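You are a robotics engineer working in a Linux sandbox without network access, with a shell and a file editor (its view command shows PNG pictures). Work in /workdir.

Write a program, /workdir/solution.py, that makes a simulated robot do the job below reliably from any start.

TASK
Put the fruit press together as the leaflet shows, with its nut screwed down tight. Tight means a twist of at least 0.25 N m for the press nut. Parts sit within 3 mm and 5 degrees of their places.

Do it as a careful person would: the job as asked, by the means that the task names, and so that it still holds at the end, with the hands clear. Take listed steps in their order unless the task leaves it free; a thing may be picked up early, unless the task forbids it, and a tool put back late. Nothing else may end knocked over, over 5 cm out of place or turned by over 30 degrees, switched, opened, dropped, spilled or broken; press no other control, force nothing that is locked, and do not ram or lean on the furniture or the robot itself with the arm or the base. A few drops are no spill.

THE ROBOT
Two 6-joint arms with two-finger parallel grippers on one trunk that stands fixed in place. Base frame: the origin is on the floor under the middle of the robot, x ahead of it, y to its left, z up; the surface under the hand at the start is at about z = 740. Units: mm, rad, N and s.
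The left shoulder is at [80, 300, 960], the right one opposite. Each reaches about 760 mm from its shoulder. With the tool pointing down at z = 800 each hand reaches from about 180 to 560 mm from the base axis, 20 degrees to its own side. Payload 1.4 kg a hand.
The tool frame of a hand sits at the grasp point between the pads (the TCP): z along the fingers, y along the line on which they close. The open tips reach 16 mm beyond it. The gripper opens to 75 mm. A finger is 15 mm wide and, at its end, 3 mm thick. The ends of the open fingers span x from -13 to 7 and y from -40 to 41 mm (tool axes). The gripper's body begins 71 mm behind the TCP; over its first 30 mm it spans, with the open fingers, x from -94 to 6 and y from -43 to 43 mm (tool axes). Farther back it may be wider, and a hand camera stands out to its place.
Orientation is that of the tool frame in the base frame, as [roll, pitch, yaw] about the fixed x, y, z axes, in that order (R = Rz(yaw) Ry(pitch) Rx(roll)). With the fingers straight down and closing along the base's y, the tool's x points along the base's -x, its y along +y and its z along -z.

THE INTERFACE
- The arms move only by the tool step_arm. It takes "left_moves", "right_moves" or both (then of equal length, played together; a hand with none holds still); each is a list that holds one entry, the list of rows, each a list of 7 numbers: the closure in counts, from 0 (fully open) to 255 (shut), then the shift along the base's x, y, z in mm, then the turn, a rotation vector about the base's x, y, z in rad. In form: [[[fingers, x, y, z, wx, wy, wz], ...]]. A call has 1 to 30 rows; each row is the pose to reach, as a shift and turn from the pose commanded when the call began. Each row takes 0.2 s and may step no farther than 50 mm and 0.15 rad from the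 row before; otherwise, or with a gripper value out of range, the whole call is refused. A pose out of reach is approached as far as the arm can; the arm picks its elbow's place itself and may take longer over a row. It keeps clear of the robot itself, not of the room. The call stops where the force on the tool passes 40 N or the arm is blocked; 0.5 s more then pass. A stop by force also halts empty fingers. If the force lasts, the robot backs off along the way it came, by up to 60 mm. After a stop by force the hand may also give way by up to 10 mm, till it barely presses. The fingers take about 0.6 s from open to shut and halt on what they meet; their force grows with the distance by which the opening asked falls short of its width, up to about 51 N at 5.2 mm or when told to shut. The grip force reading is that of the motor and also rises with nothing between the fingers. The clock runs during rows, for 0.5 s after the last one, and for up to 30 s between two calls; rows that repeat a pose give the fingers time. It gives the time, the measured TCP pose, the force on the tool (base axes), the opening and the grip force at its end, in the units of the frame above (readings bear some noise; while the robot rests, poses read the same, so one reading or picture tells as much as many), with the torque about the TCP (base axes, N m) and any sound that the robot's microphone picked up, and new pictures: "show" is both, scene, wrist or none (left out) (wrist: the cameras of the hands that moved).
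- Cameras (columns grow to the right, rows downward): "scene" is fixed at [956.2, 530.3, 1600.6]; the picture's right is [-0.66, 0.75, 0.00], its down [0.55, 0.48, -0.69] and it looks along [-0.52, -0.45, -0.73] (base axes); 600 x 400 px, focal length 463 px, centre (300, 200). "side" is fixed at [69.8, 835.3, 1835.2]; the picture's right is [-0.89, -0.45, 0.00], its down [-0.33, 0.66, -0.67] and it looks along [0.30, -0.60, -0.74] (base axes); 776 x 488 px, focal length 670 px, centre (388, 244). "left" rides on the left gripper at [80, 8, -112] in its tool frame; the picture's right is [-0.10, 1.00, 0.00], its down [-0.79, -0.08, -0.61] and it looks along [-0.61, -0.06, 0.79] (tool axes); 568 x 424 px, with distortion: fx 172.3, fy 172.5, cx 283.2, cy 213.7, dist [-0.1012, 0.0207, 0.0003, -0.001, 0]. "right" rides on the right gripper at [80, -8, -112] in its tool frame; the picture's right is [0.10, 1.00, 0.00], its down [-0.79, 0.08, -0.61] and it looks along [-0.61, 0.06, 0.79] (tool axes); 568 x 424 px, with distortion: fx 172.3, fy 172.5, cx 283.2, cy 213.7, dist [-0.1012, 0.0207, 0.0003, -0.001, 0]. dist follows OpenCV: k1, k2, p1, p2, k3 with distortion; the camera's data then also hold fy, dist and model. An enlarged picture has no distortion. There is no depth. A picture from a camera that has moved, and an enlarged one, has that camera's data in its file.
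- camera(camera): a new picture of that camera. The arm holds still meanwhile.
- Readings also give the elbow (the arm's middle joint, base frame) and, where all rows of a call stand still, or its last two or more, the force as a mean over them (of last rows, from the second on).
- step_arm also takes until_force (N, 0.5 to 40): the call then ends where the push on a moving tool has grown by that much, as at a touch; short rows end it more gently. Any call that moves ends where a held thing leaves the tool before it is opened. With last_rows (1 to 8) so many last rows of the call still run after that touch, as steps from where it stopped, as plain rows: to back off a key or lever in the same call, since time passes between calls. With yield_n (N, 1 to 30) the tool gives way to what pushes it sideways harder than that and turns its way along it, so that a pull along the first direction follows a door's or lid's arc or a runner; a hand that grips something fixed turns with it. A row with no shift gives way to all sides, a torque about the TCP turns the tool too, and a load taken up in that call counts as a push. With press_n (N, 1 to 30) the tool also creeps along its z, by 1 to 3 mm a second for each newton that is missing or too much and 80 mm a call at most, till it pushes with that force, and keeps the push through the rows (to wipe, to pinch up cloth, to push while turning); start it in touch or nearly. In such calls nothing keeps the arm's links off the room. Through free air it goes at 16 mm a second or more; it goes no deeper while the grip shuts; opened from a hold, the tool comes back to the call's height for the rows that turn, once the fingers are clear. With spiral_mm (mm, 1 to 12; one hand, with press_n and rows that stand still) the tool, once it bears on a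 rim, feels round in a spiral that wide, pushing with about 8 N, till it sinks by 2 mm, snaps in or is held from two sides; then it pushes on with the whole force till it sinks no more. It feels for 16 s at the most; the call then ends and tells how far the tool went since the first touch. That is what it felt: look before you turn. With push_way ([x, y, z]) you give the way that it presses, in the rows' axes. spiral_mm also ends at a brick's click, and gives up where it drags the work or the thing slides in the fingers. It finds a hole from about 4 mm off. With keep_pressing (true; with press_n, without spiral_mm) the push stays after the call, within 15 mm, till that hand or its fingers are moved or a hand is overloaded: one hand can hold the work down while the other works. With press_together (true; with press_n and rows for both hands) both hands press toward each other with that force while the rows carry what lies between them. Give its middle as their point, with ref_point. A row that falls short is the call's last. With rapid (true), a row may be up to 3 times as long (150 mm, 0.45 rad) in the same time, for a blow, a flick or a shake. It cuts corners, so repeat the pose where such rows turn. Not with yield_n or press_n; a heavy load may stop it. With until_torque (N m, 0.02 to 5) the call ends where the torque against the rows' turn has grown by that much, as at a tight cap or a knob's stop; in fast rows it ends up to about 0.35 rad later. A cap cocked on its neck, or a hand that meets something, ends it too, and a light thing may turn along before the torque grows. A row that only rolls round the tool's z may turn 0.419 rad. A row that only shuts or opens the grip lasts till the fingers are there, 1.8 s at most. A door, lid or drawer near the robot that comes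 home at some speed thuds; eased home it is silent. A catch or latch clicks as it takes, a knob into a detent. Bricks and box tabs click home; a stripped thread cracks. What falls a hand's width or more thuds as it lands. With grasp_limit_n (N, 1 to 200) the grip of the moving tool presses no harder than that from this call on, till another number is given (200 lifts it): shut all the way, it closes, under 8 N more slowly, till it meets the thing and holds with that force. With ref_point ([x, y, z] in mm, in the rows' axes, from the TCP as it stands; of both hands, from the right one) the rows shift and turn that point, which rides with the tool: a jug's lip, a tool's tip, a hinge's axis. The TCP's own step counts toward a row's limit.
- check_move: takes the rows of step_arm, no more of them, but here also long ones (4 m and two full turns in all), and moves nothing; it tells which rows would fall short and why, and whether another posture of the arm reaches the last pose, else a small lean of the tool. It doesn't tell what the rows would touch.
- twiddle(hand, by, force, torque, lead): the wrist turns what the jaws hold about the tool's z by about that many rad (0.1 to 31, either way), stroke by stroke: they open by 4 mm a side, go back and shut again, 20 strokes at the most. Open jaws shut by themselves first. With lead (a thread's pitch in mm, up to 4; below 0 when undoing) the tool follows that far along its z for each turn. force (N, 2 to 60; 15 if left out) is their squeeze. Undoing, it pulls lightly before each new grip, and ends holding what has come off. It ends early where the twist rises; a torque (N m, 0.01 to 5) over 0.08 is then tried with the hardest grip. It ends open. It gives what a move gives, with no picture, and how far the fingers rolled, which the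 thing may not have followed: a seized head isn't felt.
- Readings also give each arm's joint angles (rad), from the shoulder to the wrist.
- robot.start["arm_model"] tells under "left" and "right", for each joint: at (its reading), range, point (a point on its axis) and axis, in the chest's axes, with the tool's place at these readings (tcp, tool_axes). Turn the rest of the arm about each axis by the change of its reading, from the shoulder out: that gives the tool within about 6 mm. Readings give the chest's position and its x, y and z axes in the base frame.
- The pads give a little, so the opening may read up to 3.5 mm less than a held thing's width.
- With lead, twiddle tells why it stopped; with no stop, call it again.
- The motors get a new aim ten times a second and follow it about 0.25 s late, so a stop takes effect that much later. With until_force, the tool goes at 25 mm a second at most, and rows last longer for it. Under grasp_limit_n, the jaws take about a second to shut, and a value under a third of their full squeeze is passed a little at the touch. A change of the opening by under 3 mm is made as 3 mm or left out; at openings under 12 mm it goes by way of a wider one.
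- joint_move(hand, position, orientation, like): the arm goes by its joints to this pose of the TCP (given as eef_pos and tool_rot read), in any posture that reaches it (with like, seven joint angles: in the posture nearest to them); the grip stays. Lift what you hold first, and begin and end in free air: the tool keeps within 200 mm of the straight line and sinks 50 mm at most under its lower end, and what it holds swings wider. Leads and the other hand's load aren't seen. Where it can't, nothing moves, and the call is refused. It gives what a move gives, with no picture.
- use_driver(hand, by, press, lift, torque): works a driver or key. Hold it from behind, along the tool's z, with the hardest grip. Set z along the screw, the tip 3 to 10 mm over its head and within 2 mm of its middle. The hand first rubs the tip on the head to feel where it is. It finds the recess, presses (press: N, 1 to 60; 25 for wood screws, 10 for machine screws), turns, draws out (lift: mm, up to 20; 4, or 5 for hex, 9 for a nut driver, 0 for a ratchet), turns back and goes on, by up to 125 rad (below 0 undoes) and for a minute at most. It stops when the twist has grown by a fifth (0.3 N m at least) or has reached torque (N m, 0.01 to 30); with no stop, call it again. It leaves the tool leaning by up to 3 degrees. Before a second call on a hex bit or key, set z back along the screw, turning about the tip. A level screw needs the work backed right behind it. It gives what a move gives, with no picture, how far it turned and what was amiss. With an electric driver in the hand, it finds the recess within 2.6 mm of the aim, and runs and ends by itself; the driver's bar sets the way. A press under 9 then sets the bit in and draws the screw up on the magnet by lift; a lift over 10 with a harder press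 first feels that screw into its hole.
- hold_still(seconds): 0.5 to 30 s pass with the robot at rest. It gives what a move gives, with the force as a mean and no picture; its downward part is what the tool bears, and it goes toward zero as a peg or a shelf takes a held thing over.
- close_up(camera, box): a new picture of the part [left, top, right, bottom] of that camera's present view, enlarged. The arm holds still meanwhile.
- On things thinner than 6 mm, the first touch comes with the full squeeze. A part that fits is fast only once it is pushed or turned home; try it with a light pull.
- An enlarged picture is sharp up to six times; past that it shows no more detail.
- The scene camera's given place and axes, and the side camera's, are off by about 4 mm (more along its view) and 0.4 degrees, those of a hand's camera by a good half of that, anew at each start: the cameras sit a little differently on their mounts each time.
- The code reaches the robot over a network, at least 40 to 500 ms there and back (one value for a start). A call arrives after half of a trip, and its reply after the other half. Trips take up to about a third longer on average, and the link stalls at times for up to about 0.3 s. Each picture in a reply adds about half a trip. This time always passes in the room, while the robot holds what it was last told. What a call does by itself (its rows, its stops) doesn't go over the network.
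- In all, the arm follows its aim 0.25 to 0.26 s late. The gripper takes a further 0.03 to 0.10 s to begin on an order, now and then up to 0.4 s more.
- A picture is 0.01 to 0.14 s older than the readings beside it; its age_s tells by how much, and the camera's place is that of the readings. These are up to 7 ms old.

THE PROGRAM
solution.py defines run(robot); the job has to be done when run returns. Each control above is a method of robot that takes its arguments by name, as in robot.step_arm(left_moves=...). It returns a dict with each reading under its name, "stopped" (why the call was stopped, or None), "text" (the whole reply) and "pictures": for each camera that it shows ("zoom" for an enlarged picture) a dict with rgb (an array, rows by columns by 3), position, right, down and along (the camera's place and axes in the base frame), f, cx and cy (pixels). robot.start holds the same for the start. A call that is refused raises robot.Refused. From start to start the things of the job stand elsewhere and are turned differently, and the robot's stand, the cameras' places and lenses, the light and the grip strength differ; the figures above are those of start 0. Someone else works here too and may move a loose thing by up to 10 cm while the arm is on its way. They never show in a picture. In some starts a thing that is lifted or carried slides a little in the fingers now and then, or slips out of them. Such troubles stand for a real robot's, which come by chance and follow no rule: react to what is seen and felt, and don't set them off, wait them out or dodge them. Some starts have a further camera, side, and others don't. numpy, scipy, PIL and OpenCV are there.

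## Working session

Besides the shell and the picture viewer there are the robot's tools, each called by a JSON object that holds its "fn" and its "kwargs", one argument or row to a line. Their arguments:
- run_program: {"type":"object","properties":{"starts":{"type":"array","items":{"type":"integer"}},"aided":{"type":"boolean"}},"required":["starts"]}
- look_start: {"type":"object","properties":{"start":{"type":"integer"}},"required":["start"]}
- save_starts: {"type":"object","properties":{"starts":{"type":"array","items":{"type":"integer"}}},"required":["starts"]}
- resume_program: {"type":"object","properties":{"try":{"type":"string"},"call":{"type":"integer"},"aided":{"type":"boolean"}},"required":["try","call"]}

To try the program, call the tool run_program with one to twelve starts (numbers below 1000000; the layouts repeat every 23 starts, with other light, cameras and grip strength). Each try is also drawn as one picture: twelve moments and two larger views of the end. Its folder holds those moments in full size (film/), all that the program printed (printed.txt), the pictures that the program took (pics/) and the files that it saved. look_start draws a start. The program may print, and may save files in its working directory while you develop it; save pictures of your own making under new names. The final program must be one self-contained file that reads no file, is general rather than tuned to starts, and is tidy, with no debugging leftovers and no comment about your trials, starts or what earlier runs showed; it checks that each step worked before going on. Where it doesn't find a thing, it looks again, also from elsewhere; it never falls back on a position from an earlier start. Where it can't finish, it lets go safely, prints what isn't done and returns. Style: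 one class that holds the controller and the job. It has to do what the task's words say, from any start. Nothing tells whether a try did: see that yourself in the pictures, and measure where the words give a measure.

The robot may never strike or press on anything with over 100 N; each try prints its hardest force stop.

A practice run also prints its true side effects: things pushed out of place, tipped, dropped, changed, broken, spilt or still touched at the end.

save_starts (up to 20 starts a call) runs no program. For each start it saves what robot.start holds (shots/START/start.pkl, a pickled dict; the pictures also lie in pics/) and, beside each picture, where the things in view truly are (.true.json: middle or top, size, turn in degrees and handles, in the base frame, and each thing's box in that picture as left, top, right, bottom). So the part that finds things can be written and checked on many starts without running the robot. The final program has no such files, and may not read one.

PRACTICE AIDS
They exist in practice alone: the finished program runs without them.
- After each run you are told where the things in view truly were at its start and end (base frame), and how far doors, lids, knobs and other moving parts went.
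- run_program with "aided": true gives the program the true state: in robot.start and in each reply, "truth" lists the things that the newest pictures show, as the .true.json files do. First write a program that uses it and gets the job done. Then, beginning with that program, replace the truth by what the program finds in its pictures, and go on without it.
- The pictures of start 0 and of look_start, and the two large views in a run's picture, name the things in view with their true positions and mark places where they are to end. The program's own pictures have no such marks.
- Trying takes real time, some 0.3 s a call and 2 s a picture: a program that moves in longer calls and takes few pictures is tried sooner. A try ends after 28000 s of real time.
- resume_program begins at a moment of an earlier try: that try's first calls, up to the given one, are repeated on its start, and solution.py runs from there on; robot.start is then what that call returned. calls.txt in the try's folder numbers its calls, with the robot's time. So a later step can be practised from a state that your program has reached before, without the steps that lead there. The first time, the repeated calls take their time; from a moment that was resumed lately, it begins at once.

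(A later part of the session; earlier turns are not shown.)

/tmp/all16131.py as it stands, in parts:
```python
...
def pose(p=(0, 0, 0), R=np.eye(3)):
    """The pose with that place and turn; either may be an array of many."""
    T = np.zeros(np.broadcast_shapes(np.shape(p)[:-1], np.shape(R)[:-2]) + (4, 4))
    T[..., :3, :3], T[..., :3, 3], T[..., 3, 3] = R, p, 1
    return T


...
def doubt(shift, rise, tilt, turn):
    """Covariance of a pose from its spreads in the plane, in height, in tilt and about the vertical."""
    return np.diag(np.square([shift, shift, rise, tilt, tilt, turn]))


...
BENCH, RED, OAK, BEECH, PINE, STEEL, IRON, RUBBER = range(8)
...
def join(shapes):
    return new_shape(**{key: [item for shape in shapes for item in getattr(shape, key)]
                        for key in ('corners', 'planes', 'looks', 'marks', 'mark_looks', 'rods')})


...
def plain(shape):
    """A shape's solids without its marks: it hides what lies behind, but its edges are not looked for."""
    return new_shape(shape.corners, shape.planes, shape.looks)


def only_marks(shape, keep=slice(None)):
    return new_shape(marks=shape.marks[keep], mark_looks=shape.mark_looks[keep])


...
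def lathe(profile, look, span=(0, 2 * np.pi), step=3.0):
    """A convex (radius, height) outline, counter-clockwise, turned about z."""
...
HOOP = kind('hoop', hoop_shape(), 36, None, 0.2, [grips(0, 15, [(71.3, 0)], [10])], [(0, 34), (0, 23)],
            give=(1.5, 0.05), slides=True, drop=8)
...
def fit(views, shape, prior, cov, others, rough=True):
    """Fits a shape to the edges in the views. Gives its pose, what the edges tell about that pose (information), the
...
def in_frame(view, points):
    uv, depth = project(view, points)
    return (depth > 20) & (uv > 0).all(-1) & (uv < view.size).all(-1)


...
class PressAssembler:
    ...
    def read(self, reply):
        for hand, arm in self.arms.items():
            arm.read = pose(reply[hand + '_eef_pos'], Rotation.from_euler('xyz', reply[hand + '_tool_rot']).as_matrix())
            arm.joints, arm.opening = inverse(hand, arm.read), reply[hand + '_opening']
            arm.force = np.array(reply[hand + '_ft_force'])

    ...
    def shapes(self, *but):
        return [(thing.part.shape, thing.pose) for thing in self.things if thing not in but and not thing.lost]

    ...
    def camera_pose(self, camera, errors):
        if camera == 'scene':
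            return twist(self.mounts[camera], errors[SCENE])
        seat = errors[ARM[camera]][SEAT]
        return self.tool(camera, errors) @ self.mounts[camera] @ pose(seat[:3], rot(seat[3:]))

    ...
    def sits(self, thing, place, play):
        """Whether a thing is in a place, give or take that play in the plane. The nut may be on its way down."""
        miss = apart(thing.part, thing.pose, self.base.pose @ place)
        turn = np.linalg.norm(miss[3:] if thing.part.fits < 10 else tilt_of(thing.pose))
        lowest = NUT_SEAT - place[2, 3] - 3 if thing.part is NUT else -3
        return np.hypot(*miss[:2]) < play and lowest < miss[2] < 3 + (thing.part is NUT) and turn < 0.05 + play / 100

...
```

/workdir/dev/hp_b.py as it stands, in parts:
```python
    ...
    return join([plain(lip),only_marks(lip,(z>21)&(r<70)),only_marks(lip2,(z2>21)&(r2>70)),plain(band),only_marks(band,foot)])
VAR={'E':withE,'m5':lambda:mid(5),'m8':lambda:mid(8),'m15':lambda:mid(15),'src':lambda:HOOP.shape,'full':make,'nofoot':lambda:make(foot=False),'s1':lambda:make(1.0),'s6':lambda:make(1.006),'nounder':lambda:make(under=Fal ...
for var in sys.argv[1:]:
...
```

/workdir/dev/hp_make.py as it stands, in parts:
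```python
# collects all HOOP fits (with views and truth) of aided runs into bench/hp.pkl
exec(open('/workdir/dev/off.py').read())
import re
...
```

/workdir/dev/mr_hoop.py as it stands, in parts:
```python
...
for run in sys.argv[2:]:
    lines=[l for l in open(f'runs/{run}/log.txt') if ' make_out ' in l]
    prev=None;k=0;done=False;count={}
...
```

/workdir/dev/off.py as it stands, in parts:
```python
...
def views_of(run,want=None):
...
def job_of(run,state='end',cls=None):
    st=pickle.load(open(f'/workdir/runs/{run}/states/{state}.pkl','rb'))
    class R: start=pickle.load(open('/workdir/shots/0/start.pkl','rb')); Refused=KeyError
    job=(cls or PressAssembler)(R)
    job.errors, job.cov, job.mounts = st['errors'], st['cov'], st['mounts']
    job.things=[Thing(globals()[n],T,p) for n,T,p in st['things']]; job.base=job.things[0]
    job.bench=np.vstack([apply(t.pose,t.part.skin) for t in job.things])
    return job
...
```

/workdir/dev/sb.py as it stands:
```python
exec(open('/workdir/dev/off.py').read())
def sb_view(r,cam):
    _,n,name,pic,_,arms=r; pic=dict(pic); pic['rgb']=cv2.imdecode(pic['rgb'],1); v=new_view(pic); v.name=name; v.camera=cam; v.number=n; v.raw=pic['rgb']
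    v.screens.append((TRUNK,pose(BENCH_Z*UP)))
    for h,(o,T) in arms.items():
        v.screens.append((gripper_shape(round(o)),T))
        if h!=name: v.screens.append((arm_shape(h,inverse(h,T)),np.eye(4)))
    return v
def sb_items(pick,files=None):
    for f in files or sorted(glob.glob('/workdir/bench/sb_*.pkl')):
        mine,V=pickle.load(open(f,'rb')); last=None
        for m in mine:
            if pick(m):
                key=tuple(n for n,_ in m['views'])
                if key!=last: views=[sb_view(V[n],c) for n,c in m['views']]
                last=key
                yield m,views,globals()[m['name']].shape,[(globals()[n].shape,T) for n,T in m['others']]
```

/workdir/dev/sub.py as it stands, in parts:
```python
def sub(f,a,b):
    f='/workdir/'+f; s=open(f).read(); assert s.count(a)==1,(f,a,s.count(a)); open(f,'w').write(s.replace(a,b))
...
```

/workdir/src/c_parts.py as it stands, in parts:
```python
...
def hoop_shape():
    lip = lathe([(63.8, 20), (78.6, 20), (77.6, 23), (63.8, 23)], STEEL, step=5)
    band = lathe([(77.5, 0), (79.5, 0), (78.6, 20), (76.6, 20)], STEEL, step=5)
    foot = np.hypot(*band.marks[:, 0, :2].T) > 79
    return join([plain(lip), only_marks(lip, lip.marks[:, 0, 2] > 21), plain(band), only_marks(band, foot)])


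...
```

```bash
cd /workdir && python - <<'E'
s=open('dev/hp_b.py').read()
s=s.replace("VAR={'E'","""def ledge(a,b):
    lip = lathe([(63.8, 20), (77.6, 20), (77.6, 23), (63.8, 23)], STEEL, step=a)
    band = lathe([(77.5, 0), (79.5, 0), (78.6, 20), (76.6, 20)], STEEL, step=b)
    outer = np.hypot(*band.marks[:, 0, :2].T) > 78
    return join([plain(lip), only_marks(lip, lip.marks[:, 0, 2] > 21), plain(band), only_marks(band, outer)])
VAR={'L55':lambda:ledge(5,5),'L35':lambda:ledge(3,5),'L33':lambda:ledge(3,3),'L44':lambda:ledge(4,4),'E'""")
open('dev/hp_b.py','w').write(s)
E
(python dev/hp_b.py L55 L35 > /tmp/a.txt &  python dev/hp_b.py L33 L44 > /tmp/b.txt; wait); cat /tmp/a.txt /tmp/b.txt
```

```text
== L55
  bench  n 50 lat [ 2.5   4.48 37.57] z [-3.99 -2.19 -0.25] tilt [0.51 1.32] sup [0.12 0.53 0.62]
  final  n 44 lat [0.67 1.14 1.43] z [-0.51 -0.25  0.61] tilt [0.13 0.24] sup [0.57 0.68 0.75]
  hold   n 42 lat [0.6  1.18 2.55] z [-0.45  0.04  0.55] tilt [0.27 0.51] sup [0.59 0.64 0.71]
  low bench [0.12 0.51 0.51 0.52 0.53 0.53 0.54 0.54 0.54 0.55 0.55 0.55]
== L35
  bench  n 50 lat [ 2.48  4.34 37.49] z [-4.4  -2.58 -0.27] tilt [0.54 1.55] sup [0.12 0.53 0.61]
  final  n 44 lat [0.63 1.11 1.4 ] z [-0.52 -0.24  0.6 ] tilt [0.11 0.22] sup [0.55 0.67 0.75]
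  hold   n 42 lat [0.63 1.03 2.44] z [-0.43  0.03  0.56] tilt [0.25 0.51] sup [0.44 0.63 0.72]
  low bench [0.12 0.5  0.51 0.52 0.52 0.53 0.53 0.53 0.53 0.54 0.55 0.56]
== L33
  bench  n 50 lat [ 2.5   4.45 36.95] z [-4.1  -2.21 -0.27] tilt [0.53 1.4 ] sup [0.12 0.54 0.62]
  final  n 44 lat [0.63 1.12 1.33] z [-0.52 -0.24  0.58] tilt [0.12 0.25] sup [0.57 0.67 0.75]
  hold   n 42 lat [0.63 1.04 2.44] z [-0.38  0.11  0.56] tilt [0.24 0.5 ] sup [0.59 0.64 0.71]
  low bench [0.12 0.51 0.53 0.53 0.53 0.54 0.54 0.54 0.55 0.56 0.56 0.57]
== L44
  bench  n 50 lat [ 2.49  4.48 37.45] z [-4.02 -2.2  -0.27] tilt [0.52 1.37] sup [0.12 0.54 0.62]
  final  n 44 lat [0.64 1.13 1.39] z [-0.51 -0.25  0.57] tilt [0.13 0.24] sup [0.57 0.68 0.75]
  hold   n 42 lat [0.63 1.12 2.49] z [-0.4   0.07  0.56] tilt [0.25 0.51] sup [0.59 0.64 0.71]
  low bench [0.12 0.51 0.52 0.52 0.53 0.54 0.54 0.54 0.55 0.55 0.55 0.56]
```

```bash
cd /workdir && python - <<'E'
exec(open('dev/sub.py').read())
sub('src/c_parts.py', """    lip = lathe([(63.8, 20), (78.6, 20), (77.6, 23), (63.8, 23)], STEEL, step=5)
    band = lathe([(77.5, 0), (79.5, 0), (78.6, 20), (76.6, 20)], STEEL, step=5)
    foot = np.hypot(*band.marks[:, 0, :2].T) > 79
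    return join([plain(lip), only_marks(lip, lip.marks[:, 0, 2] > 21), plain(band), only_marks(band, foot)])
""", """    lip = lathe([(63.8, 20), (77.6, 20), (77.6, 23), (63.8, 23)], STEEL)
    band = lathe([(77.5, 0), (79.5, 0), (78.6, 20), (76.6, 20)], STEEL)
    outer = np.hypot(*band.marks[:, 0, :2].T) > 78
    return join([plain(lip), only_marks(lip, lip.marks[:, 0, 2] > 21), plain(band), only_marks(band, outer)])
""")
E
R="027_start36 028_start59 030_start69 030_start74 030_start82 030_start84 040_start113 042_start152 042_start154 042_start156"; timeout 550 python dev/mr_hoop.py /tmp/h_new2.txt $R; cat /tmp/h_new2.txt; dev/build.sh; cat dev/sum.sh
```

```text
027_start36 12 hoop 3 True [740.2 265.4 740.2 y-3.1 t0.6] d 2 tilt 0 4s
028_start59 0 hoop 3 False   4s
028_start59 1 hoop 5 True [741.7 291.1 738.8 y1.3 t0.6] d 2 tilt 0 7s
030_start69 30 hoop 3 True [640.4 303.9 740.9 y-2.4 t0.7] d 5 tilt 0 5s
030_start74 16 hoop 3 True [378.5 627.9 740.5 y-1.7 t0.2] d 2 tilt 0 5s
030_start74 17 hoop 3 True [436.5 367.3 865.3 y45.6 t0.2] d 2 tilt 0 5s
030_start82 14 hoop 3 True [753.3 266.9 737.5 y3.6 t1.0] d 3 tilt 0 5s
030_start84 36 hoop 3 True [725.5 266.1 740.3 y1.7 t0.8] d 13 tilt 0 5s
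040_start113 1 hoop 3 True [642.7 326.1 740.3 y-0.1 t0.2] d 7 tilt 0 5s
042_start152 0 hoop 3 True [568.7 2.0 865.9 y-1.0 t0.2] d 2 tilt 0 6s
042_start154 1 hoop 3 True [610.4 202.6 740.1 y3.2 t0.6] d 11 tilt 0 4s
042_start156 13 hoop 3 True [522.8 -54.7 865.8 y-176.0 t0.1] d 4 tilt 0 6s
042_start156 41 hoop 3 True [522.8 -50.9 865.7 y1.4 t0.1] d 4 tilt 0 6s
2266 solution.py
#!/bin/bash
# sum.sh RUN [from] : key events only
sed -n "/=== STEP ${2:-0} /,/=== STEP $((${3:-20}+1)) /p" /workdir/runs/$1/log.txt | grep -v "^ \[\|fit BASE\|do_step\| take {\| put {\| choose\| \. call\| travel \| park \| leave \| examine_hold\| crank \| strain \|-> False\|-> True\| relay " | cut -c1-7,14-${W:-200} | sed 's/  */ /g'
```

```bash
cd /workdir && cat > dev/hp_s.py <<'E'
exec(open('/workdir/dev/off.py').read())
import re
out=[]
for run in sys.argv[1:]:
    L=open(f'runs/{run}/log.txt').read()
    if ' survey' not in L or not os.path.exists(f'runs/{run}/states/00.pkl'): continue
    seg=L[L.index(' survey'):L.index('=== STEP 0')]
    m=[l for l in seg.split('\n') if ' find hoop' in l]
    ns=sorted({int(n) for n in re.findall(r'\(v(\d+)\)',seg)}); ns=set(range(ns[0]-2,ns[-1]+1))
    V=views_of(run,ns); job=job_of(run,'00'); hoop=[t for t in job.things if t.part is HOOP][0]; job.things.remove(hoop)
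    for v in V.values():
        if v.name=='scene': v.camera=job.camera_pose('scene',job.errors)
    views=[v for v in V.values() if in_frame(v,hoop.pose[:3,3])]
    each=[fit([v],HOOP.shape,hoop.pose,doubt(5,2,0.008,0.1),job.shapes(),False) for v in views]
    counts=np.array([f.count for f in each]); best=max(each,key=lambda f:f.support*np.sqrt(f.count))
    out.append((np.array([f.support for f in each])@counts/(counts.sum()+10)+best.support)/2)
print(np.array(out), np.percentile(out,[0,10,50]))
E
R=$(ls runs | grep -E "^(028|030|040|042)_"); (SRC=/workdir/src_ctx13 python dev/hp_s.py $R > /tmp/a.txt 2>&1 & python dev/hp_s.py $R > /tmp/b.txt 2>&1; wait); cat /tmp/a.txt /tmp/b.txt
```

```text
[0.79 0.83 0.8  0.77 0.81 0.79 0.81 0.81 0.82 0.8  0.83 0.78 0.81 0.81 0.81 0.8  0.8  0.81 0.8  0.81 0.8  0.81 0.81 0.81 0.8  0.83 0.81 0.8  0.78 0.8  0.81 0.78 0.8  0.8  0.8  0.83 0.79
 0.8  0.79 0.8 ] [0.77 0.79 0.8 ]
[0.78 0.83 0.82 0.83 0.83 0.82 0.84 0.83 0.83 0.82 0.83 0.83 0.81 0.82 0.83 0.79 0.84 0.82 0.83 0.83 0.81 0.82 0.82 0.83 0.81 0.83 0.81 0.81 0.84 0.81 0.82 0.83 0.8  0.82 0.83 0.83 0.83
 0.81 0.83 0.83] [0.78 0.81 0.83]
```

{"fn": "run_program", "kwargs": {
  "starts": [161,162,163,164,165,166,167,168,169,170,171,172],
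  "aided": true
}}

```text
start 161: the program ran to its end; ended at 1014 s after 599 calls; force stops 0; side effects: none; picture: runs/045_start161/film.png
truly, at the start (base frame, mm): oak stave middle [504.0, 329.0, 798.0], turned -90.0 degrees; oak stave middle [504.0, 287.0, 798.0], turned -90.0 degrees; oak stave middle [504.0, 245.0, 798.0], turned -90.0 degrees; oak stave middle [504.0, 203.0, 798.0], turned -90.0 degrees; oak stave middle [504.0, 161.0, 798.0], turned -90.0 degrees; oak stave middle [530.0, -174.0, 798.0], turned -96.0 degrees; oak stave middle [526.0, -216.0, 798.0], turned -96.0 degrees; oak stave middle [522.0, -257.0, 798.0], turned -96.0 degrees; oak stave middle [518.0, -299.0, 798.0], turned -96.0 degrees; oak stave middle [513.0, -341.0, 798.0], turned -96.0 degrees; steel hoop middle [645.0, 303.0, 751.0], turned -83.0 degrees; half plate middle [390.0, -110.0, 761.0], turned -117.0 degrees; press block middle [621.0, -247.0, 773.0], turned -86.0 degrees; half plate middle [375.0, -368.0, 761.0], turned -88.0 degrees; press block middle [625.0, -346.0, 773.0], turned -74.0 degrees; thrust collar middle [372.0, 59.0, 748.0], turned -102.0 degrees
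truly, at the end (base frame, mm): oak stave middle [456.0, -71.0, 835.0], turned -162.0 degrees; oak stave middle [584.0, -30.0, 835.0], turned -162.0 degrees; oak stave middle [457.0, -30.0, 835.0], turned 162.0 degrees; oak stave middle [481.0, -104.0, 835.0], turned -126.0 degrees; oak stave middle [560.0, 4.0, 835.0], turned -127.0 degrees; oak stave middle [481.0, 4.0, 835.0], turned -54.0 degrees; oak stave middle [520.0, 17.0, 835.0], turned -90.0 degrees; oak stave middle [520.0, -117.0, 835.0], turned -90.0 degrees; oak stave middle [560.0, -104.0, 835.0], turned -54.0 degrees; oak stave middle [584.0, -71.0, 835.0], turned -18.0 degrees; steel hoop middle [520.0, -50.0, 877.0], turned -96.0 degrees; half plate middle [551.0, -50.0, 806.0], turned -90.0 degrees; press block middle [521.0, -76.0, 840.0], turned -90.0 degrees; half plate middle [490.0, -51.0, 806.0], turned 90.0 degrees; press block middle [521.0, -24.0, 840.0], turned -90.0 degrees; thrust collar middle [520.0, -51.0, 881.0], turned -85.0 degrees
the block slipped out of the fingers; trying again
the nut slipped out of the fingers; trying again
the nut stands a twist of 0.86 N m
the press is put together

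start 162: the program ran to its end; ended at 1010 s after 591 calls; force stops 0; side effects: none; picture: runs/045_start162/film.png
truly, at the start (base frame, mm): oak stave middle [521.0, 320.0, 798.0], turned -92.0 degrees; oak stave middle [520.0, 278.0, 798.0], turned -92.0 degrees; oak stave middle [518.0, 236.0, 798.0], turned -92.0 degrees; oak stave middle [517.0, 194.0, 798.0], turned -92.0 degrees; oak stave middle [516.0, 152.0, 798.0], turned -92.0 degrees; oak stave middle [487.0, -238.0, 798.0], turned -91.0 degrees; oak stave middle [486.0, -280.0, 798.0], turned -91.0 degrees; oak stave middle [486.0, -322.0, 798.0], turned -91.0 degrees; oak stave middle [485.0, -364.0, 798.0], turned -91.0 degrees; oak stave middle [485.0, -406.0, 798.0], turned -91.0 degrees; steel hoop middle [684.0, 297.0, 751.0], turned -81.0 degrees; half plate middle [409.0, -163.0, 761.0], turned -87.0 degrees; press block middle [603.0, -233.0, 773.0], turned -96.0 degrees; half plate middle [387.0, -385.0, 761.0], turned -110.0 degrees; press block middle [614.0, -321.0, 773.0], turned -75.0 degrees; thrust collar middle [436.0, 129.0, 748.0], turned -105.0 degrees
truly, at the end (base frame, mm): oak stave middle [520.0, 17.0, 835.0], turned -90.0 degrees; oak stave middle [457.0, -71.0, 835.0], turned -162.0 degrees; oak stave middle [584.0, -30.0, 835.0], turned -162.0 degrees; oak stave middle [457.0, -30.0, 835.0], turned 162.0 degrees; oak stave middle [559.0, 4.0, 835.0], turned -126.0 degrees; oak stave middle [481.0, -105.0, 835.0], turned -126.0 degrees; oak stave middle [481.0, 4.0, 835.0], turned -54.0 degrees; oak stave middle [520.0, -117.0, 835.0], turned -90.0 degrees; oak stave middle [559.0, -104.0, 835.0], turned -54.0 degrees; oak stave middle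 [584.0, -70.0, 835.0], turned -18.0 degrees; steel hoop middle [521.0, -51.0, 877.0], turned -78.0 degrees; half plate middle [549.0, -50.0, 806.0], turned -90.0 degrees; press block middle [520.0, -76.0, 840.0], turned -91.0 degrees; half plate middle [491.0, -49.0, 806.0], turned 90.0 degrees; press block middle [521.0, -23.0, 840.0], turned -90.0 degrees; thrust collar middle [520.0, -50.0, 881.0], turned -105.0 degrees
the nut stands a twist of 0.89 N m
the press is put together

start 163: the program ran to its end; ended at 1080 s after 585 calls; force stops 0; side effects: none; picture: runs/045_start163/film.png
truly, at the start (base frame, mm): oak stave middle [538.0, 317.0, 798.0], turned -93.0 degrees; oak stave middle [536.0, 275.0, 798.0], turned -93.0 degrees; oak stave middle [534.0, 233.0, 798.0], turned -93.0 degrees; oak stave middle [531.0, 191.0, 798.0], turned -93.0 degrees; oak stave middle [529.0, 149.0, 798.0], turned -93.0 degrees; oak stave middle [548.0, -187.0, 798.0], turned -89.0 degrees; oak stave middle [549.0, -229.0, 798.0], turned -89.0 degrees; oak stave middle [550.0, -271.0, 798.0], turned -89.0 degrees; oak stave middle [550.0, -313.0, 798.0], turned -89.0 degrees; oak stave middle [551.0, -355.0, 798.0], turned -89.0 degrees; steel hoop middle [675.0, 291.0, 751.0], turned -92.0 degrees; half plate middle [451.0, -121.0, 761.0], turned -63.0 degrees; press block middle [749.0, -194.0, 773.0], turned -101.0 degrees; half plate middle [458.0, -288.0, 761.0], turned -108.0 degrees; press block middle [652.0, -320.0, 773.0], turned -112.0 degrees; thrust collar middle [457.0, 53.0, 748.0], turned -85.0 degrees
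truly, at the end (base frame, mm): oak stave middle [506.0, -21.0, 835.0], turned -162.0 degrees; oak stave middle [531.0, -54.0, 835.0], turned -125.0 degrees; oak stave middle [570.0, 67.0, 835.0], turned -90.0 degrees; oak stave middle [609.0, 54.0, 835.0], turned -126.0 degrees; oak stave middle [634.0, 20.0, 835.0], turned -162.0 degrees; oak stave middle [506.0, 21.0, 835.0], turned -18.0 degrees; oak stave middle [531.0, 55.0, 835.0], turned -54.0 degrees; oak stave middle [570.0, -67.0, 835.0], turned -90.0 degrees; oak stave middle [610.0, -54.0, 835.0], turned -54.0 degrees; oak stave middle [633.0, -20.0, 835.0], turned -18.0 degrees; steel hoop middle [570.0, 0.0, 876.0], turned -64.0 degrees; half plate middle [600.0, 0.0, 806.0], turned -90.0 degrees; press block middle [570.0, 26.0, 840.0], turned -90.0 degrees; half plate middle [541.0, 0.0, 806.0], turned 90.0 degrees; press block middle [570.0, -25.0, 840.0], turned -90.0 degrees; thrust collar middle [570.0, 0.0, 881.0], turned -114.0 degrees
the nut stands a twist of 0.78 N m
the press is put together

start 164: the program ran to its end; ended at 841 s after 578 calls; force stops 0; side effects: none; picture: runs/045_start164/film.png
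truly, at the start (base frame, mm): oak stave middle [518.0, 325.0, 798.0], turned -91.0 degrees; oak stave middle [517.0, 284.0, 798.0], turned -91.0 degrees; oak stave middle [516.0, 242.0, 798.0], turned -91.0 degrees; oak stave middle [515.0, 200.0, 798.0], turned -91.0 degrees; oak stave middle [514.0, 158.0, 798.0], turned -91.0 degrees; oak stave middle [486.0, -232.0, 798.0], turned -86.0 degrees; oak stave middle [488.0, -274.0, 798.0], turned -86.0 degrees; oak stave middle [491.0, -316.0, 798.0], turned -86.0 degrees; oak stave middle [494.0, -357.0, 798.0], turned -86.0 degrees; oak stave middle [496.0, -399.0, 798.0], turned -86.0 degrees; steel hoop middle [687.0, 285.0, 751.0], turned -85.0 degrees; half plate middle [387.0, -240.0, 761.0], turned -68.0 degrees; press block middle [590.0, -260.0, 773.0], turned -80.0 degrees; half plate middle [394.0, -419.0, 761.0], turned -72.0 degrees; press block middle [640.0, -332.0, 773.0], turned -119.0 degrees; thrust collar middle [380.0, 60.0, 748.0], turned -74.0 degrees
truly, at the end (base frame, mm): oak stave middle [456.0, -70.0, 835.0], turned -162.0 degrees; oak stave middle [457.0, -29.0, 835.0], turned 162.0 degrees; oak stave middle [584.0, -30.0, 835.0], turned -162.0 degrees; oak stave middle [481.0, -104.0, 835.0], turned -126.0 degrees; oak stave middle [560.0, 4.0, 835.0], turned -126.0 degrees; oak stave middle [481.0, 4.0, 835.0], turned -54.0 degrees; oak stave middle [520.0, 17.0, 835.0], turned -90.0 degrees; oak stave middle [520.0, -117.0, 835.0], turned -90.0 degrees; oak stave middle [560.0, -104.0, 835.0], turned -54.0 degrees; oak stave middle [584.0, -71.0, 835.0], turned -18.0 degrees; steel hoop middle [521.0, -51.0, 877.0], turned -98.0 degrees; half plate middle [549.0, -49.0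, 806.0], turned -90.0 degrees; press block middle [521.0, -24.0, 840.0], turned -89.0 degrees; half plate middle [491.0, -49.0, 806.0], turned 90.0 degrees; press block middle [520.0, -74.0, 840.0], turned -89.0 degrees; thrust collar middle [521.0, -51.0, 881.0], turned -22.0 degrees
the nut stands a twist of 1.01 N m
the press is put together

start 165: the program ran to its end; ended at 849 s after 573 calls; force stops 0; side effects: none; picture: runs/045_start165/film.png
truly, at the start (base frame, mm): oak stave middle [515.0, 318.0, 798.0], turned -88.0 degrees; oak stave middle [516.0, 276.0, 798.0], turned -88.0 degrees; oak stave middle [517.0, 234.0, 798.0], turned -88.0 degrees; oak stave middle [518.0, 192.0, 798.0], turned -88.0 degrees; oak stave middle [520.0, 150.0, 798.0], turned -88.0 degrees; oak stave middle [509.0, -279.0, 798.0], turned -88.0 degrees; oak stave middle [511.0, -321.0, 798.0], turned -88.0 degrees; oak stave middle [513.0, -363.0, 798.0], turned -88.0 degrees; oak stave middle [514.0, -405.0, 798.0], turned -88.0 degrees; oak stave middle [516.0, -447.0, 798.0], turned -88.0 degrees; steel hoop middle [650.0, 260.0, 751.0], turned -90.0 degrees; half plate middle [395.0, -168.0, 761.0], turned -65.0 degrees; press block middle [644.0, -232.0, 773.0], turned -65.0 degrees; half plate middle [412.0, -400.0, 761.0], turned -80.0 degrees; press block middle [622.0, -306.0, 773.0], turned -82.0 degrees; thrust collar middle [418.0, 121.0, 748.0], turned -100.0 degrees
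truly, at the end (base frame, mm): oak stave middle [456.0, -70.0, 835.0], turned -162.0 degrees; oak stave middle [520.0, 17.0, 835.0], turned -90.0 degrees; oak stave middle [560.0, 4.0, 835.0], turned -126.0 degrees; oak stave middle [481.0, -104.0, 835.0], turned -126.0 degrees; oak stave middle [456.0, -29.0, 835.0], turned 162.0 degrees; oak stave middle [481.0, 4.0, 835.0], turned -54.0 degrees; oak stave middle [520.0, -117.0, 835.0], turned -90.0 degrees; oak stave middle [559.0, -104.0, 835.0], turned -54.0 degrees; oak stave middle [584.0, -70.0, 835.0], turned -18.0 degrees; oak stave middle [584.0, -29.0, 835.0], turned 18.0 degrees; steel hoop middle [521.0, -51.0, 876.0], turned -104.0 degrees; half plate middle [548.0, -50.0, 806.0], turned -90.0 degrees; press block middle [520.0, -76.0, 840.0], turned -90.0 degrees; half plate middle [491.0, -51.0, 806.0], turned 90.0 degrees; press block middle [519.0, -25.0, 840.0], turned -90.0 degrees; thrust collar middle [520.0, -51.0, 881.0], turned -100.0 degrees
the nut stands a twist of 1.03 N m
the press is put together

start 166: the program ran to its end; ended at 924 s after 560 calls; force stops 0; side effects: none; picture: runs/045_start166/film.png
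truly, at the start (base frame, mm): oak stave middle [206.0, 604.0, 798.0], turned -49.0 degrees; oak stave middle [234.0, 573.0, 798.0], turned -49.0 degrees; oak stave middle [262.0, 541.0, 798.0], turned -49.0 degrees; oak stave middle [289.0, 510.0, 798.0], turned -49.0 degrees; oak stave middle [317.0, 478.0, 798.0], turned -49.0 degrees; oak stave middle [541.0, 256.0, 798.0], turned -42.0 degrees; oak stave middle [573.0, 228.0, 798.0], turned -42.0 degrees; oak stave middle [604.0, 200.0, 798.0], turned -42.0 degrees; oak stave middle [635.0, 172.0, 798.0], turned -42.0 degrees; oak stave middle [666.0, 144.0, 798.0], turned -42.0 degrees; steel hoop middle [379.0, 684.0, 751.0], turned -74.0 degrees; half plate middle [444.0, 190.0, 761.0], turned -15.0 degrees; press block middle [580.0, 386.0, 773.0], turned -41.0 degrees; half plate middle [639.0, 39.0, 761.0], turned -41.0 degrees; press block middle [703.0, 260.0, 773.0], turned -74.0 degrees; thrust collar middle [292.0, 318.0, 748.0], turned -73.0 degrees
truly, at the end (base frame, mm): oak stave middle [486.0, 320.0, 835.0], turned -45.0 degrees; oak stave middle [449.0, 301.0, 835.0], turned -81.0 degrees; oak stave middle [391.0, 415.0, 835.0], turned -45.0 degrees; oak stave middle [498.0, 398.0, 835.0], turned -153.0 degrees; oak stave middle [469.0, 427.0, 835.0], turned -117.0 degrees; oak stave middle [372.0, 378.0, 835.0], turned -8.0 degrees; oak stave middle [428.0, 434.0, 835.0], turned -81.0 degrees; oak stave middle [504.0, 358.0, 835.0], turned -9.0 degrees; oak stave middle [379.0, 337.0, 835.0], turned -153.0 degrees; oak stave middle [408.0, 308.0, 835.0], turned 63.0 degrees; steel hoop middle [438.0, 368.0, 876.0], turned -76.0 degrees; half plate middle [418.0, 348.0, 806.0], turned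 135.0 degrees; press block middle [457.0, 349.0, 840.0], turned -45.0 degrees; half plate middle [459.0, 389.0, 806.0], turned -45.0 degrees; press block middle [421.0, 386.0, 840.0], turned -44.0 degrees; thrust collar middle [438.0, 367.0, 881.0], turned -118.0 degrees
the left arm was stopped: out of reach; trying again
the half plate is not where it was; trying again
the half plate slipped out of the fingers; trying again
the nut stands a twist of 0.81 N m
the press is put together

start 167: the program ran to its end; ended at 946 s after 624 calls; force stops 0; side effects: none; picture: runs/045_start167/film.png
truly, at the start (base frame, mm): oak stave middle [530.0, 333.0, 798.0], turned -80.0 degrees; oak stave middle [537.0, 292.0, 798.0], turned -80.0 degrees; oak stave middle [545.0, 250.0, 798.0], turned -80.0 degrees; oak stave middle [552.0, 209.0, 798.0], turned -80.0 degrees; oak stave middle [560.0, 168.0, 798.0], turned -80.0 degrees; oak stave middle [532.0, -274.0, 798.0], turned -88.0 degrees; oak stave middle [533.0, -316.0, 798.0], turned -88.0 degrees; oak stave middle [534.0, -358.0, 798.0], turned -88.0 degrees; oak stave middle [536.0, -400.0, 798.0], turned -88.0 degrees; oak stave middle [537.0, -442.0, 798.0], turned -88.0 degrees; steel hoop middle [759.0, 242.0, 751.0], turned -102.0 degrees; half plate middle [433.0, -249.0, 761.0], turned -98.0 degrees; press block middle [694.0, -257.0, 773.0], turned -84.0 degrees; half plate middle [428.0, -384.0, 761.0], turned -86.0 degrees; press block middle [696.0, -350.0, 773.0], turned -85.0 degrees; thrust collar middle [443.0, 75.0, 748.0], turned -101.0 degrees
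truly, at the end (base frame, mm): oak stave middle [506.0, -71.0, 835.0], turned -162.0 degrees; oak stave middle [609.0, 4.0, 835.0], turned -126.0 degrees; oak stave middle [530.0, -104.0, 835.0], turned -126.0 degrees; oak stave middle [570.0, 17.0, 835.0], turned -90.0 degrees; oak stave middle [506.0, -29.0, 835.0], turned -18.0 degrees; oak stave middle [531.0, 4.0, 835.0], turned -54.0 degrees; oak stave middle [570.0, -117.0, 835.0], turned -90.0 degrees; oak stave middle [634.0, -70.0, 835.0], turned -18.0 degrees; oak stave middle [634.0, -30.0, 835.0], turned 18.0 degrees; oak stave middle [610.0, -104.0, 835.0], turned -54.0 degrees; steel hoop middle [570.0, -51.0, 877.0], turned -143.0 degrees; half plate middle [600.0, -50.0, 806.0], turned -90.0 degrees; press block middle [570.0, -25.0, 840.0], turned -90.0 degrees; half plate middle [541.0, -50.0, 806.0], turned 90.0 degrees; press block middle [571.0, -75.0, 840.0], turned -89.0 degrees; thrust collar middle [570.0, -51.0, 881.0], turned -71.0 degrees
the nut stands a twist of 0.87 N m
the press is put together

start 168: the program ran to its end; ended at 1102 s after 593 calls; force stops 0; side effects: none; picture: runs/045_start168/film.png
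truly, at the start (base frame, mm): oak stave middle [547.0, 347.0, 798.0], turned -94.0 degrees; oak stave middle [544.0, 305.0, 798.0], turned -94.0 degrees; oak stave middle [541.0, 263.0, 798.0], turned -94.0 degrees; oak stave middle [538.0, 222.0, 798.0], turned -94.0 degrees; oak stave middle [535.0, 180.0, 798.0], turned -94.0 degrees; oak stave middle [547.0, -230.0, 798.0], turned -89.0 degrees; oak stave middle [548.0, -272.0, 798.0], turned -89.0 degrees; oak stave middle [549.0, -314.0, 798.0], turned -89.0 degrees; oak stave middle [550.0, -356.0, 798.0], turned -89.0 degrees; oak stave middle [551.0, -398.0, 798.0], turned -89.0 degrees; steel hoop middle [751.0, 243.0, 751.0], turned -87.0 degrees; half plate middle [435.0, -227.0, 761.0], turned -108.0 degrees; press block middle [683.0, -183.0, 773.0], turned -66.0 degrees; half plate middle [432.0, -374.0, 761.0], turned -93.0 degrees; press block middle [685.0, -280.0, 773.0], turned -72.0 degrees; thrust collar middle [420.0, 58.0, 748.0], turned -80.0 degrees
truly, at the end (base frame, mm): oak stave middle [507.0, -29.0, 835.0], turned 162.0 degrees; oak stave middle [506.0, -71.0, 835.0], turned -162.0 degrees; oak stave middle [570.0, 16.0, 835.0], turned -90.0 degrees; oak stave middle [531.0, -105.0, 835.0], turned -126.0 degrees; oak stave middle [609.0, 4.0, 835.0], turned -126.0 degrees; oak stave middle [634.0, -70.0, 835.0], turned -18.0 degrees; oak stave middle [609.0, -104.0, 835.0], turned -54.0 degrees; oak stave middle [570.0, -116.0, 835.0], turned -90.0 degrees; oak stave middle [532.0, 3.0, 835.0], turned -54.0 degrees; oak stave middle [634.0, -29.0, 835.0], turned 18.0 degrees; steel hoop middle [571.0, -51.0, 877.0], turned -37.0 degrees; half plate middle [600.0, -51.0,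 806.0], turned -90.0 degrees; press block middle [570.0, -76.0, 840.0], turned -90.0 degrees; half plate middle [540.0, -50.0, 806.0], turned 90.0 degrees; press block middle [571.0, -25.0, 840.0], turned -90.0 degrees; thrust collar middle [571.0, -51.0, 881.0], turned -37.0 degrees
the nut stands a twist of 0.93 N m
the press is put together

start 169: the program ran to its end; ended at 998 s after 542 calls; force stops 0; side effects: none; picture: runs/045_start169/film.png
truly, at the start (base frame, mm): oak stave middle [520.0, 177.0, 798.0], turned -99.0 degrees; oak stave middle [514.0, 135.0, 798.0], turned -99.0 degrees; oak stave middle [508.0, 94.0, 798.0], turned -99.0 degrees; oak stave middle [502.0, 52.0, 798.0], turned -99.0 degrees; oak stave middle [495.0, 10.0, 798.0], turned -99.0 degrees; oak stave middle [505.0, -290.0, 798.0], turned -83.0 degrees; oak stave middle [510.0, -332.0, 798.0], turned -83.0 degrees; oak stave middle [516.0, -373.0, 798.0], turned -83.0 degrees; oak stave middle [521.0, -415.0, 798.0], turned -83.0 degrees; oak stave middle [527.0, -456.0, 798.0], turned -83.0 degrees; steel hoop middle [741.0, 164.0, 751.0], turned -110.0 degrees; half plate middle [411.0, -334.0, 761.0], turned -84.0 degrees; press block middle [632.0, -319.0, 773.0], turned -117.0 degrees; half plate middle [421.0, -480.0, 761.0], turned -83.0 degrees; press block middle [663.0, -404.0, 773.0], turned -101.0 degrees; thrust collar middle [379.0, -97.0, 748.0], turned -98.0 degrees
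truly, at the end (base frame, mm): oak stave middle [456.0, -171.0, 835.0], turned -162.0 degrees; oak stave middle [457.0, -130.0, 835.0], turned -18.0 degrees; oak stave middle [481.0, -204.0, 835.0], turned -126.0 degrees; oak stave middle [584.0, -171.0, 835.0], turned -18.0 degrees; oak stave middle [584.0, -129.0, 835.0], turned -162.0 degrees; oak stave middle [481.0, -95.0, 835.0], turned -54.0 degrees; oak stave middle [520.0, -83.0, 835.0], turned -90.0 degrees; oak stave middle [520.0, -217.0, 835.0], turned -90.0 degrees; oak stave middle [559.0, -204.0, 835.0], turned -54.0 degrees; oak stave middle [560.0, -96.0, 835.0], turned -126.0 degrees; steel hoop middle [520.0, -150.0, 877.0], turned -134.0 degrees; half plate middle [550.0, -150.0, 806.0], turned -90.0 degrees; press block middle [521.0, -125.0, 840.0], turned -90.0 degrees; half plate middle [491.0, -150.0, 806.0], turned 90.0 degrees; press block middle [520.0, -176.0, 840.0], turned -90.0 degrees; thrust collar middle [519.0, -150.0, 881.0], turned -83.0 degrees
the nut stands a twist of 0.81 N m
the press is put together

start 170: the program ran to its end; ended at 882 s after 566 calls; force stops 0; side effects: none; picture: runs/045_start170/film.png
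truly, at the start (base frame, mm): oak stave middle [487.0, 277.0, 798.0], turned -90.0 degrees; oak stave middle [487.0, 235.0, 798.0], turned -90.0 degrees; oak stave middle [487.0, 193.0, 798.0], turned -90.0 degrees; oak stave middle [487.0, 151.0, 798.0], turned -90.0 degrees; oak stave middle [486.0, 109.0, 798.0], turned -90.0 degrees; oak stave middle [486.0, -198.0, 798.0], turned -81.0 degrees; oak stave middle [492.0, -239.0, 798.0], turned -81.0 degrees; oak stave middle [499.0, -281.0, 798.0], turned -81.0 degrees; oak stave middle [505.0, -322.0, 798.0], turned -81.0 degrees; oak stave middle [511.0, -364.0, 798.0], turned -81.0 degrees; steel hoop middle [637.0, 316.0, 751.0], turned -67.0 degrees; half plate middle [387.0, -159.0, 761.0], turned -112.0 degrees; press block middle [616.0, -188.0, 773.0], turned -70.0 degrees; half plate middle [399.0, -426.0, 761.0], turned -77.0 degrees; press block middle [605.0, -275.0, 773.0], turned -80.0 degrees; thrust collar middle [401.0, 87.0, 748.0], turned -67.0 degrees
truly, at the end (base frame, mm): oak stave middle [456.0, -71.0, 835.0], turned -161.0 degrees; oak stave middle [520.0, 17.0, 835.0], turned -90.0 degrees; oak stave middle [456.0, -30.0, 835.0], turned 162.0 degrees; oak stave middle [560.0, 4.0, 835.0], turned -126.0 degrees; oak stave middle [584.0, -70.0, 835.0], turned -18.0 degrees; oak stave middle [480.0, -104.0, 835.0], turned -126.0 degrees; oak stave middle [520.0, -117.0, 835.0], turned -90.0 degrees; oak stave middle [481.0, 4.0, 835.0], turned -54.0 degrees; oak stave middle [584.0, -29.0, 835.0], turned 18.0 degrees; oak stave middle [559.0, -104.0, 835.0], turned -54.0 degrees; steel hoop middle [521.0, -51.0, 876.0], turned -38.0 degrees; half plate middle [551.0, -50.0,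 806.0], turned -90.0 degrees; press block middle [522.0, -24.0, 840.0], turned -91.0 degrees; half plate middle [491.0, -49.0, 806.0], turned 90.0 degrees; press block middle [521.0, -75.0, 840.0], turned -90.0 degrees; thrust collar middle [521.0, -50.0, 881.0], turned -38.0 degrees
the nut stands a twist of 0.87 N m
the press is put together

start 171: the program ran to its end; ended at 870 s after 540 calls; force stops 0; side effects: none; picture: runs/045_start171/film.png
truly, at the start (base frame, mm): oak stave middle [522.0, 270.0, 798.0], turned -98.0 degrees; oak stave middle [516.0, 228.0, 798.0], turned -98.0 degrees; oak stave middle [510.0, 187.0, 798.0], turned -98.0 degrees; oak stave middle [505.0, 145.0, 798.0], turned -98.0 degrees; oak stave middle [499.0, 103.0, 798.0], turned -98.0 degrees; oak stave middle [498.0, -239.0, 798.0], turned -93.0 degrees; oak stave middle [496.0, -281.0, 798.0], turned -93.0 degrees; oak stave middle [494.0, -323.0, 798.0], turned -93.0 degrees; oak stave middle [492.0, -365.0, 798.0], turned -93.0 degrees; oak stave middle [490.0, -407.0, 798.0], turned -93.0 degrees; steel hoop middle [699.0, 240.0, 751.0], turned -82.0 degrees; half plate middle [372.0, -242.0, 761.0], turned -86.0 degrees; press block middle [653.0, -217.0, 773.0], turned -111.0 degrees; half plate middle [400.0, -408.0, 761.0], turned -70.0 degrees; press block middle [599.0, -349.0, 773.0], turned -107.0 degrees; thrust collar middle [400.0, 35.0, 748.0], turned -87.0 degrees
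truly, at the end (base frame, mm): oak stave middle [559.0, 4.0, 835.0], turned -126.0 degrees; oak stave middle [457.0, -71.0, 835.0], turned -162.0 degrees; oak stave middle [520.0, 16.0, 835.0], turned -90.0 degrees; oak stave middle [456.0, -29.0, 835.0], turned 162.0 degrees; oak stave middle [481.0, 4.0, 835.0], turned -54.0 degrees; oak stave middle [481.0, -104.0, 835.0], turned -125.0 degrees; oak stave middle [520.0, -117.0, 835.0], turned -90.0 degrees; oak stave middle [560.0, -104.0, 835.0], turned -54.0 degrees; oak stave middle [584.0, -70.0, 835.0], turned -18.0 degrees; oak stave middle [584.0, -30.0, 835.0], turned 18.0 degrees; steel hoop middle [521.0, -51.0, 877.0], turned -123.0 degrees; half plate middle [550.0, -50.0, 806.0], turned -90.0 degrees; press block middle [519.0, -24.0, 840.0], turned -89.0 degrees; half plate middle [490.0, -49.0, 806.0], turned 90.0 degrees; press block middle [520.0, -76.0, 840.0], turned -90.0 degrees; thrust collar middle [521.0, -51.0, 881.0], turned -83.0 degrees
the nut stands a twist of 0.89 N m
the press is put together

start 172: the program ran to its end; ended at 976 s after 590 calls; force stops 0; side effects: none; picture: runs/045_start172/film.png
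truly, at the start (base frame, mm): oak stave middle [174.0, 610.0, 798.0], turned -39.0 degrees; oak stave middle [207.0, 584.0, 798.0], turned -39.0 degrees; oak stave middle [240.0, 558.0, 798.0], turned -39.0 degrees; oak stave middle [273.0, 531.0, 798.0], turned -39.0 degrees; oak stave middle [305.0, 505.0, 798.0], turned -39.0 degrees; oak stave middle [578.0, 187.0, 798.0], turned -42.0 degrees; oak stave middle [609.0, 158.0, 798.0], turned -42.0 degrees; oak stave middle [640.0, 130.0, 798.0], turned -42.0 degrees; oak stave middle [671.0, 102.0, 798.0], turned -42.0 degrees; oak stave middle [702.0, 74.0, 798.0], turned -42.0 degrees; steel hoop middle [335.0, 726.0, 751.0], turned -13.0 degrees; half plate middle [447.0, 206.0, 761.0], turned -25.0 degrees; press block middle [579.0, 311.0, 773.0], turned -15.0 degrees; half plate middle [536.0, 68.0, 761.0], turned -55.0 degrees; press block middle [730.0, 236.0, 773.0], turned -12.0 degrees; thrust collar middle [271.0, 380.0, 748.0], turned -61.0 degrees
truly, at the end (base frame, mm): oak stave middle [373.0, 378.0, 835.0], turned -9.0 degrees; oak stave middle [469.0, 428.0, 835.0], turned -117.0 degrees; oak stave middle [498.0, 398.0, 835.0], turned -153.0 degrees; oak stave middle [485.0, 320.0, 835.0], turned -45.0 degrees; oak stave middle [428.0, 433.0, 835.0], turned -81.0 degrees; oak stave middle [504.0, 358.0, 835.0], turned -9.0 degrees; oak stave middle [392.0, 415.0, 835.0], turned -45.0 degrees; oak stave middle [449.0, 302.0, 835.0], turned 99.0 degrees; oak stave middle [379.0, 337.0, 835.0], turned 27.0 degrees; oak stave middle [408.0, 308.0, 835.0], turned 62.0 degrees; steel hoop middle [440.0, 368.0, 877.0], turned -96.0 degrees; half plate middle [459.0, 388.0, 806.0], turned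 -45.0 degrees; press block middle [421.0, 386.0, 840.0], turned 135.0 degrees; half plate middle [417.0, 346.0, 806.0], turned 135.0 degrees; press block middle [456.0, 349.0, 840.0], turned 135.0 degrees; thrust collar middle [438.0, 368.0, 881.0], turned 180.0 degrees
the nut stands a twist of 0.73 N m
the press is put together
```

```bash
cd /workdir && for r in runs/045_*; do echo "$(basename $r): hunts $(grep -E '^ *[0-9.]+ +[0-9]+ +hunt ' $r/log.txt | awk '{print $4}' | cut -d[ -f1 | tr '\n' ',') jiggles $(grep -c ' jiggle ' $r/log.txt) nudges $(grep -c 'put {.*NUDGE' $r/log.txt) relays $(grep -c 'put {.*RELAY' $r/log.txt) notin $(grep -A9 ' lower ' $r/log.txt | grep -c -- '-> False') hoop $(grep 'fit HOOP' $r/log.txt | sed -E 's/.*sup ([0-9.]+).*/\1/' | tr '\n' ' ') nutmin $(grep 'fit NUT' $r/log.txt | sed -E 's/.*sup ([0-9.]+).*/\1/' | sort | head -3 | tr '\n' ' ')"; done; cat dev/spout.py | head -20; ls runs/045_start161/film | head -20
```

```text
045_start161: hunts block,nut, jiggles 4 nudges 0 relays 0 notin 0 hoop 0.74 0.72 0.72 0.71 0.72  nutmin 0.50 0.50 0.51 
045_start162: hunts  jiggles 6 nudges 0 relays 1 notin 0 hoop 0.63 0.65 0.65 0.65 0.73  nutmin 0.64 0.64 0.64 
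045_start163: hunts stave, jiggles 4 nudges 0 relays 1 notin 0 hoop 0.82 0.65 0.59 0.54 0.72  nutmin 0.70 0.70 0.70 
045_start164: hunts  jiggles 2 nudges 0 relays 0 notin 0 hoop 0.61 0.65 0.65 0.65 0.68  nutmin 0.64 0.64 0.64 
045_start165: hunts  jiggles 3 nudges 0 relays 0 notin 0 hoop 0.82 0.72 0.72 0.73 0.75  nutmin 0.66 0.66 0.66 
045_start166: hunts half,half, jiggles 0 nudges 0 relays 0 notin 0 hoop 0.79 0.71 0.71 0.71 0.74  nutmin 0.72 0.73 0.73 
045_start167: hunts  jiggles 7 nudges 0 relays 0 notin 0 hoop 0.60 0.74 0.74 0.74 0.73  nutmin 0.67 0.67 0.67 
045_start168: hunts  jiggles 7 nudges 0 relays 0 notin 0 hoop 0.58 0.78 0.79 0.79 0.67  nutmin 0.67 0.67 0.68 
045_start169: hunts  jiggles 4 nudges 0 relays 0 notin 0 hoop 0.59 0.73 0.58 0.73 0.66  nutmin 0.67 0.67 0.67 
045_start170: hunts  jiggles 5 nudges 0 relays 0 notin 0 hoop 0.79 0.66 0.66 0.66 0.73  nutmin 0.66 0.66 0.66 
045_start171: hunts  jiggles 3 nudges 0 relays 0 notin 0 hoop 0.61 0.71 0.72 0.56 0.74  nutmin 0.66 0.66 0.67 
045_start172: hunts  jiggles 8 nudges 1 relays 1 notin 0 hoop 0.78 0.73 0.72 0.72 0.80 0.74 0.74  nutmin 0.71 0.72 0.73 
# python dev/spout.py OUT RUN:x:y:yaw ... : the latest picture of each run that shows the strainer's place from the spout's side
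import sys,glob,json,numpy as np,os
from PIL import Image,ImageDraw
ims=[]
for a in sys.argv[2:]:
    run,x,y,yaw=a.split(':'); c=np.array([float(x),float(y),740.]); d=np.array([np.cos(np.radians(float(yaw))),np.sin(np.radians(float(yaw))),0])
    p=c-115.4*d+[0,0,65]
    for f in sorted(glob.glob(f'/workdir/runs/{run}/pics/*zoom.json'),key=lambda f:-int(os.path.basename(f).split('_')[0])):
        j=json.load(open(f)); im=Image.open(f[:-4]+'png'); v=p-np.array(j['position'])
        z=v@j['along']; u=np.array([j['cx']+j['f']*(v@j['right'])/z,j['cy']+j['f']*(v@j['down'])/z]); r=j['f']*45/z
        if z>50 and v@d>-0.3*np.linalg.norm(v) and 0.5*r<u[0]<im.width-0.5*r and 0.5*r<u[1]<im.height-0.5*r:
            k=im.convert('RGB').crop((u[0]-r,u[1]-r,u[0]+r,u[1]+r)).resize((240,240),Image.LANCZOS).point(lambda v:255*(v/255)**.7)
            n=len(open(f'/workdir/runs/{run}/calls.txt').readlines())
            ImageDraw.Draw(k).text((2,2),f'{run} {os.path.basename(f)[:-10]}',fill=(255,255,0)); ims.append(k); break
W=Image.new('RGB',(240*min(len(ims),6),240*((len(ims)+5)//6)))
for i,k in enumerate(ims): W.paste(k,(240*(i%6),240*(i//6)))
W.save(sys.argv[1])
00_0s.png
01_41s.png
02_66s.png
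03_125s.png
04_180s.png
05_255s.png
06_318s.png
07_443s.png
08_606s.png
09_788s.png
10_877s.png
11_1014s.png
```

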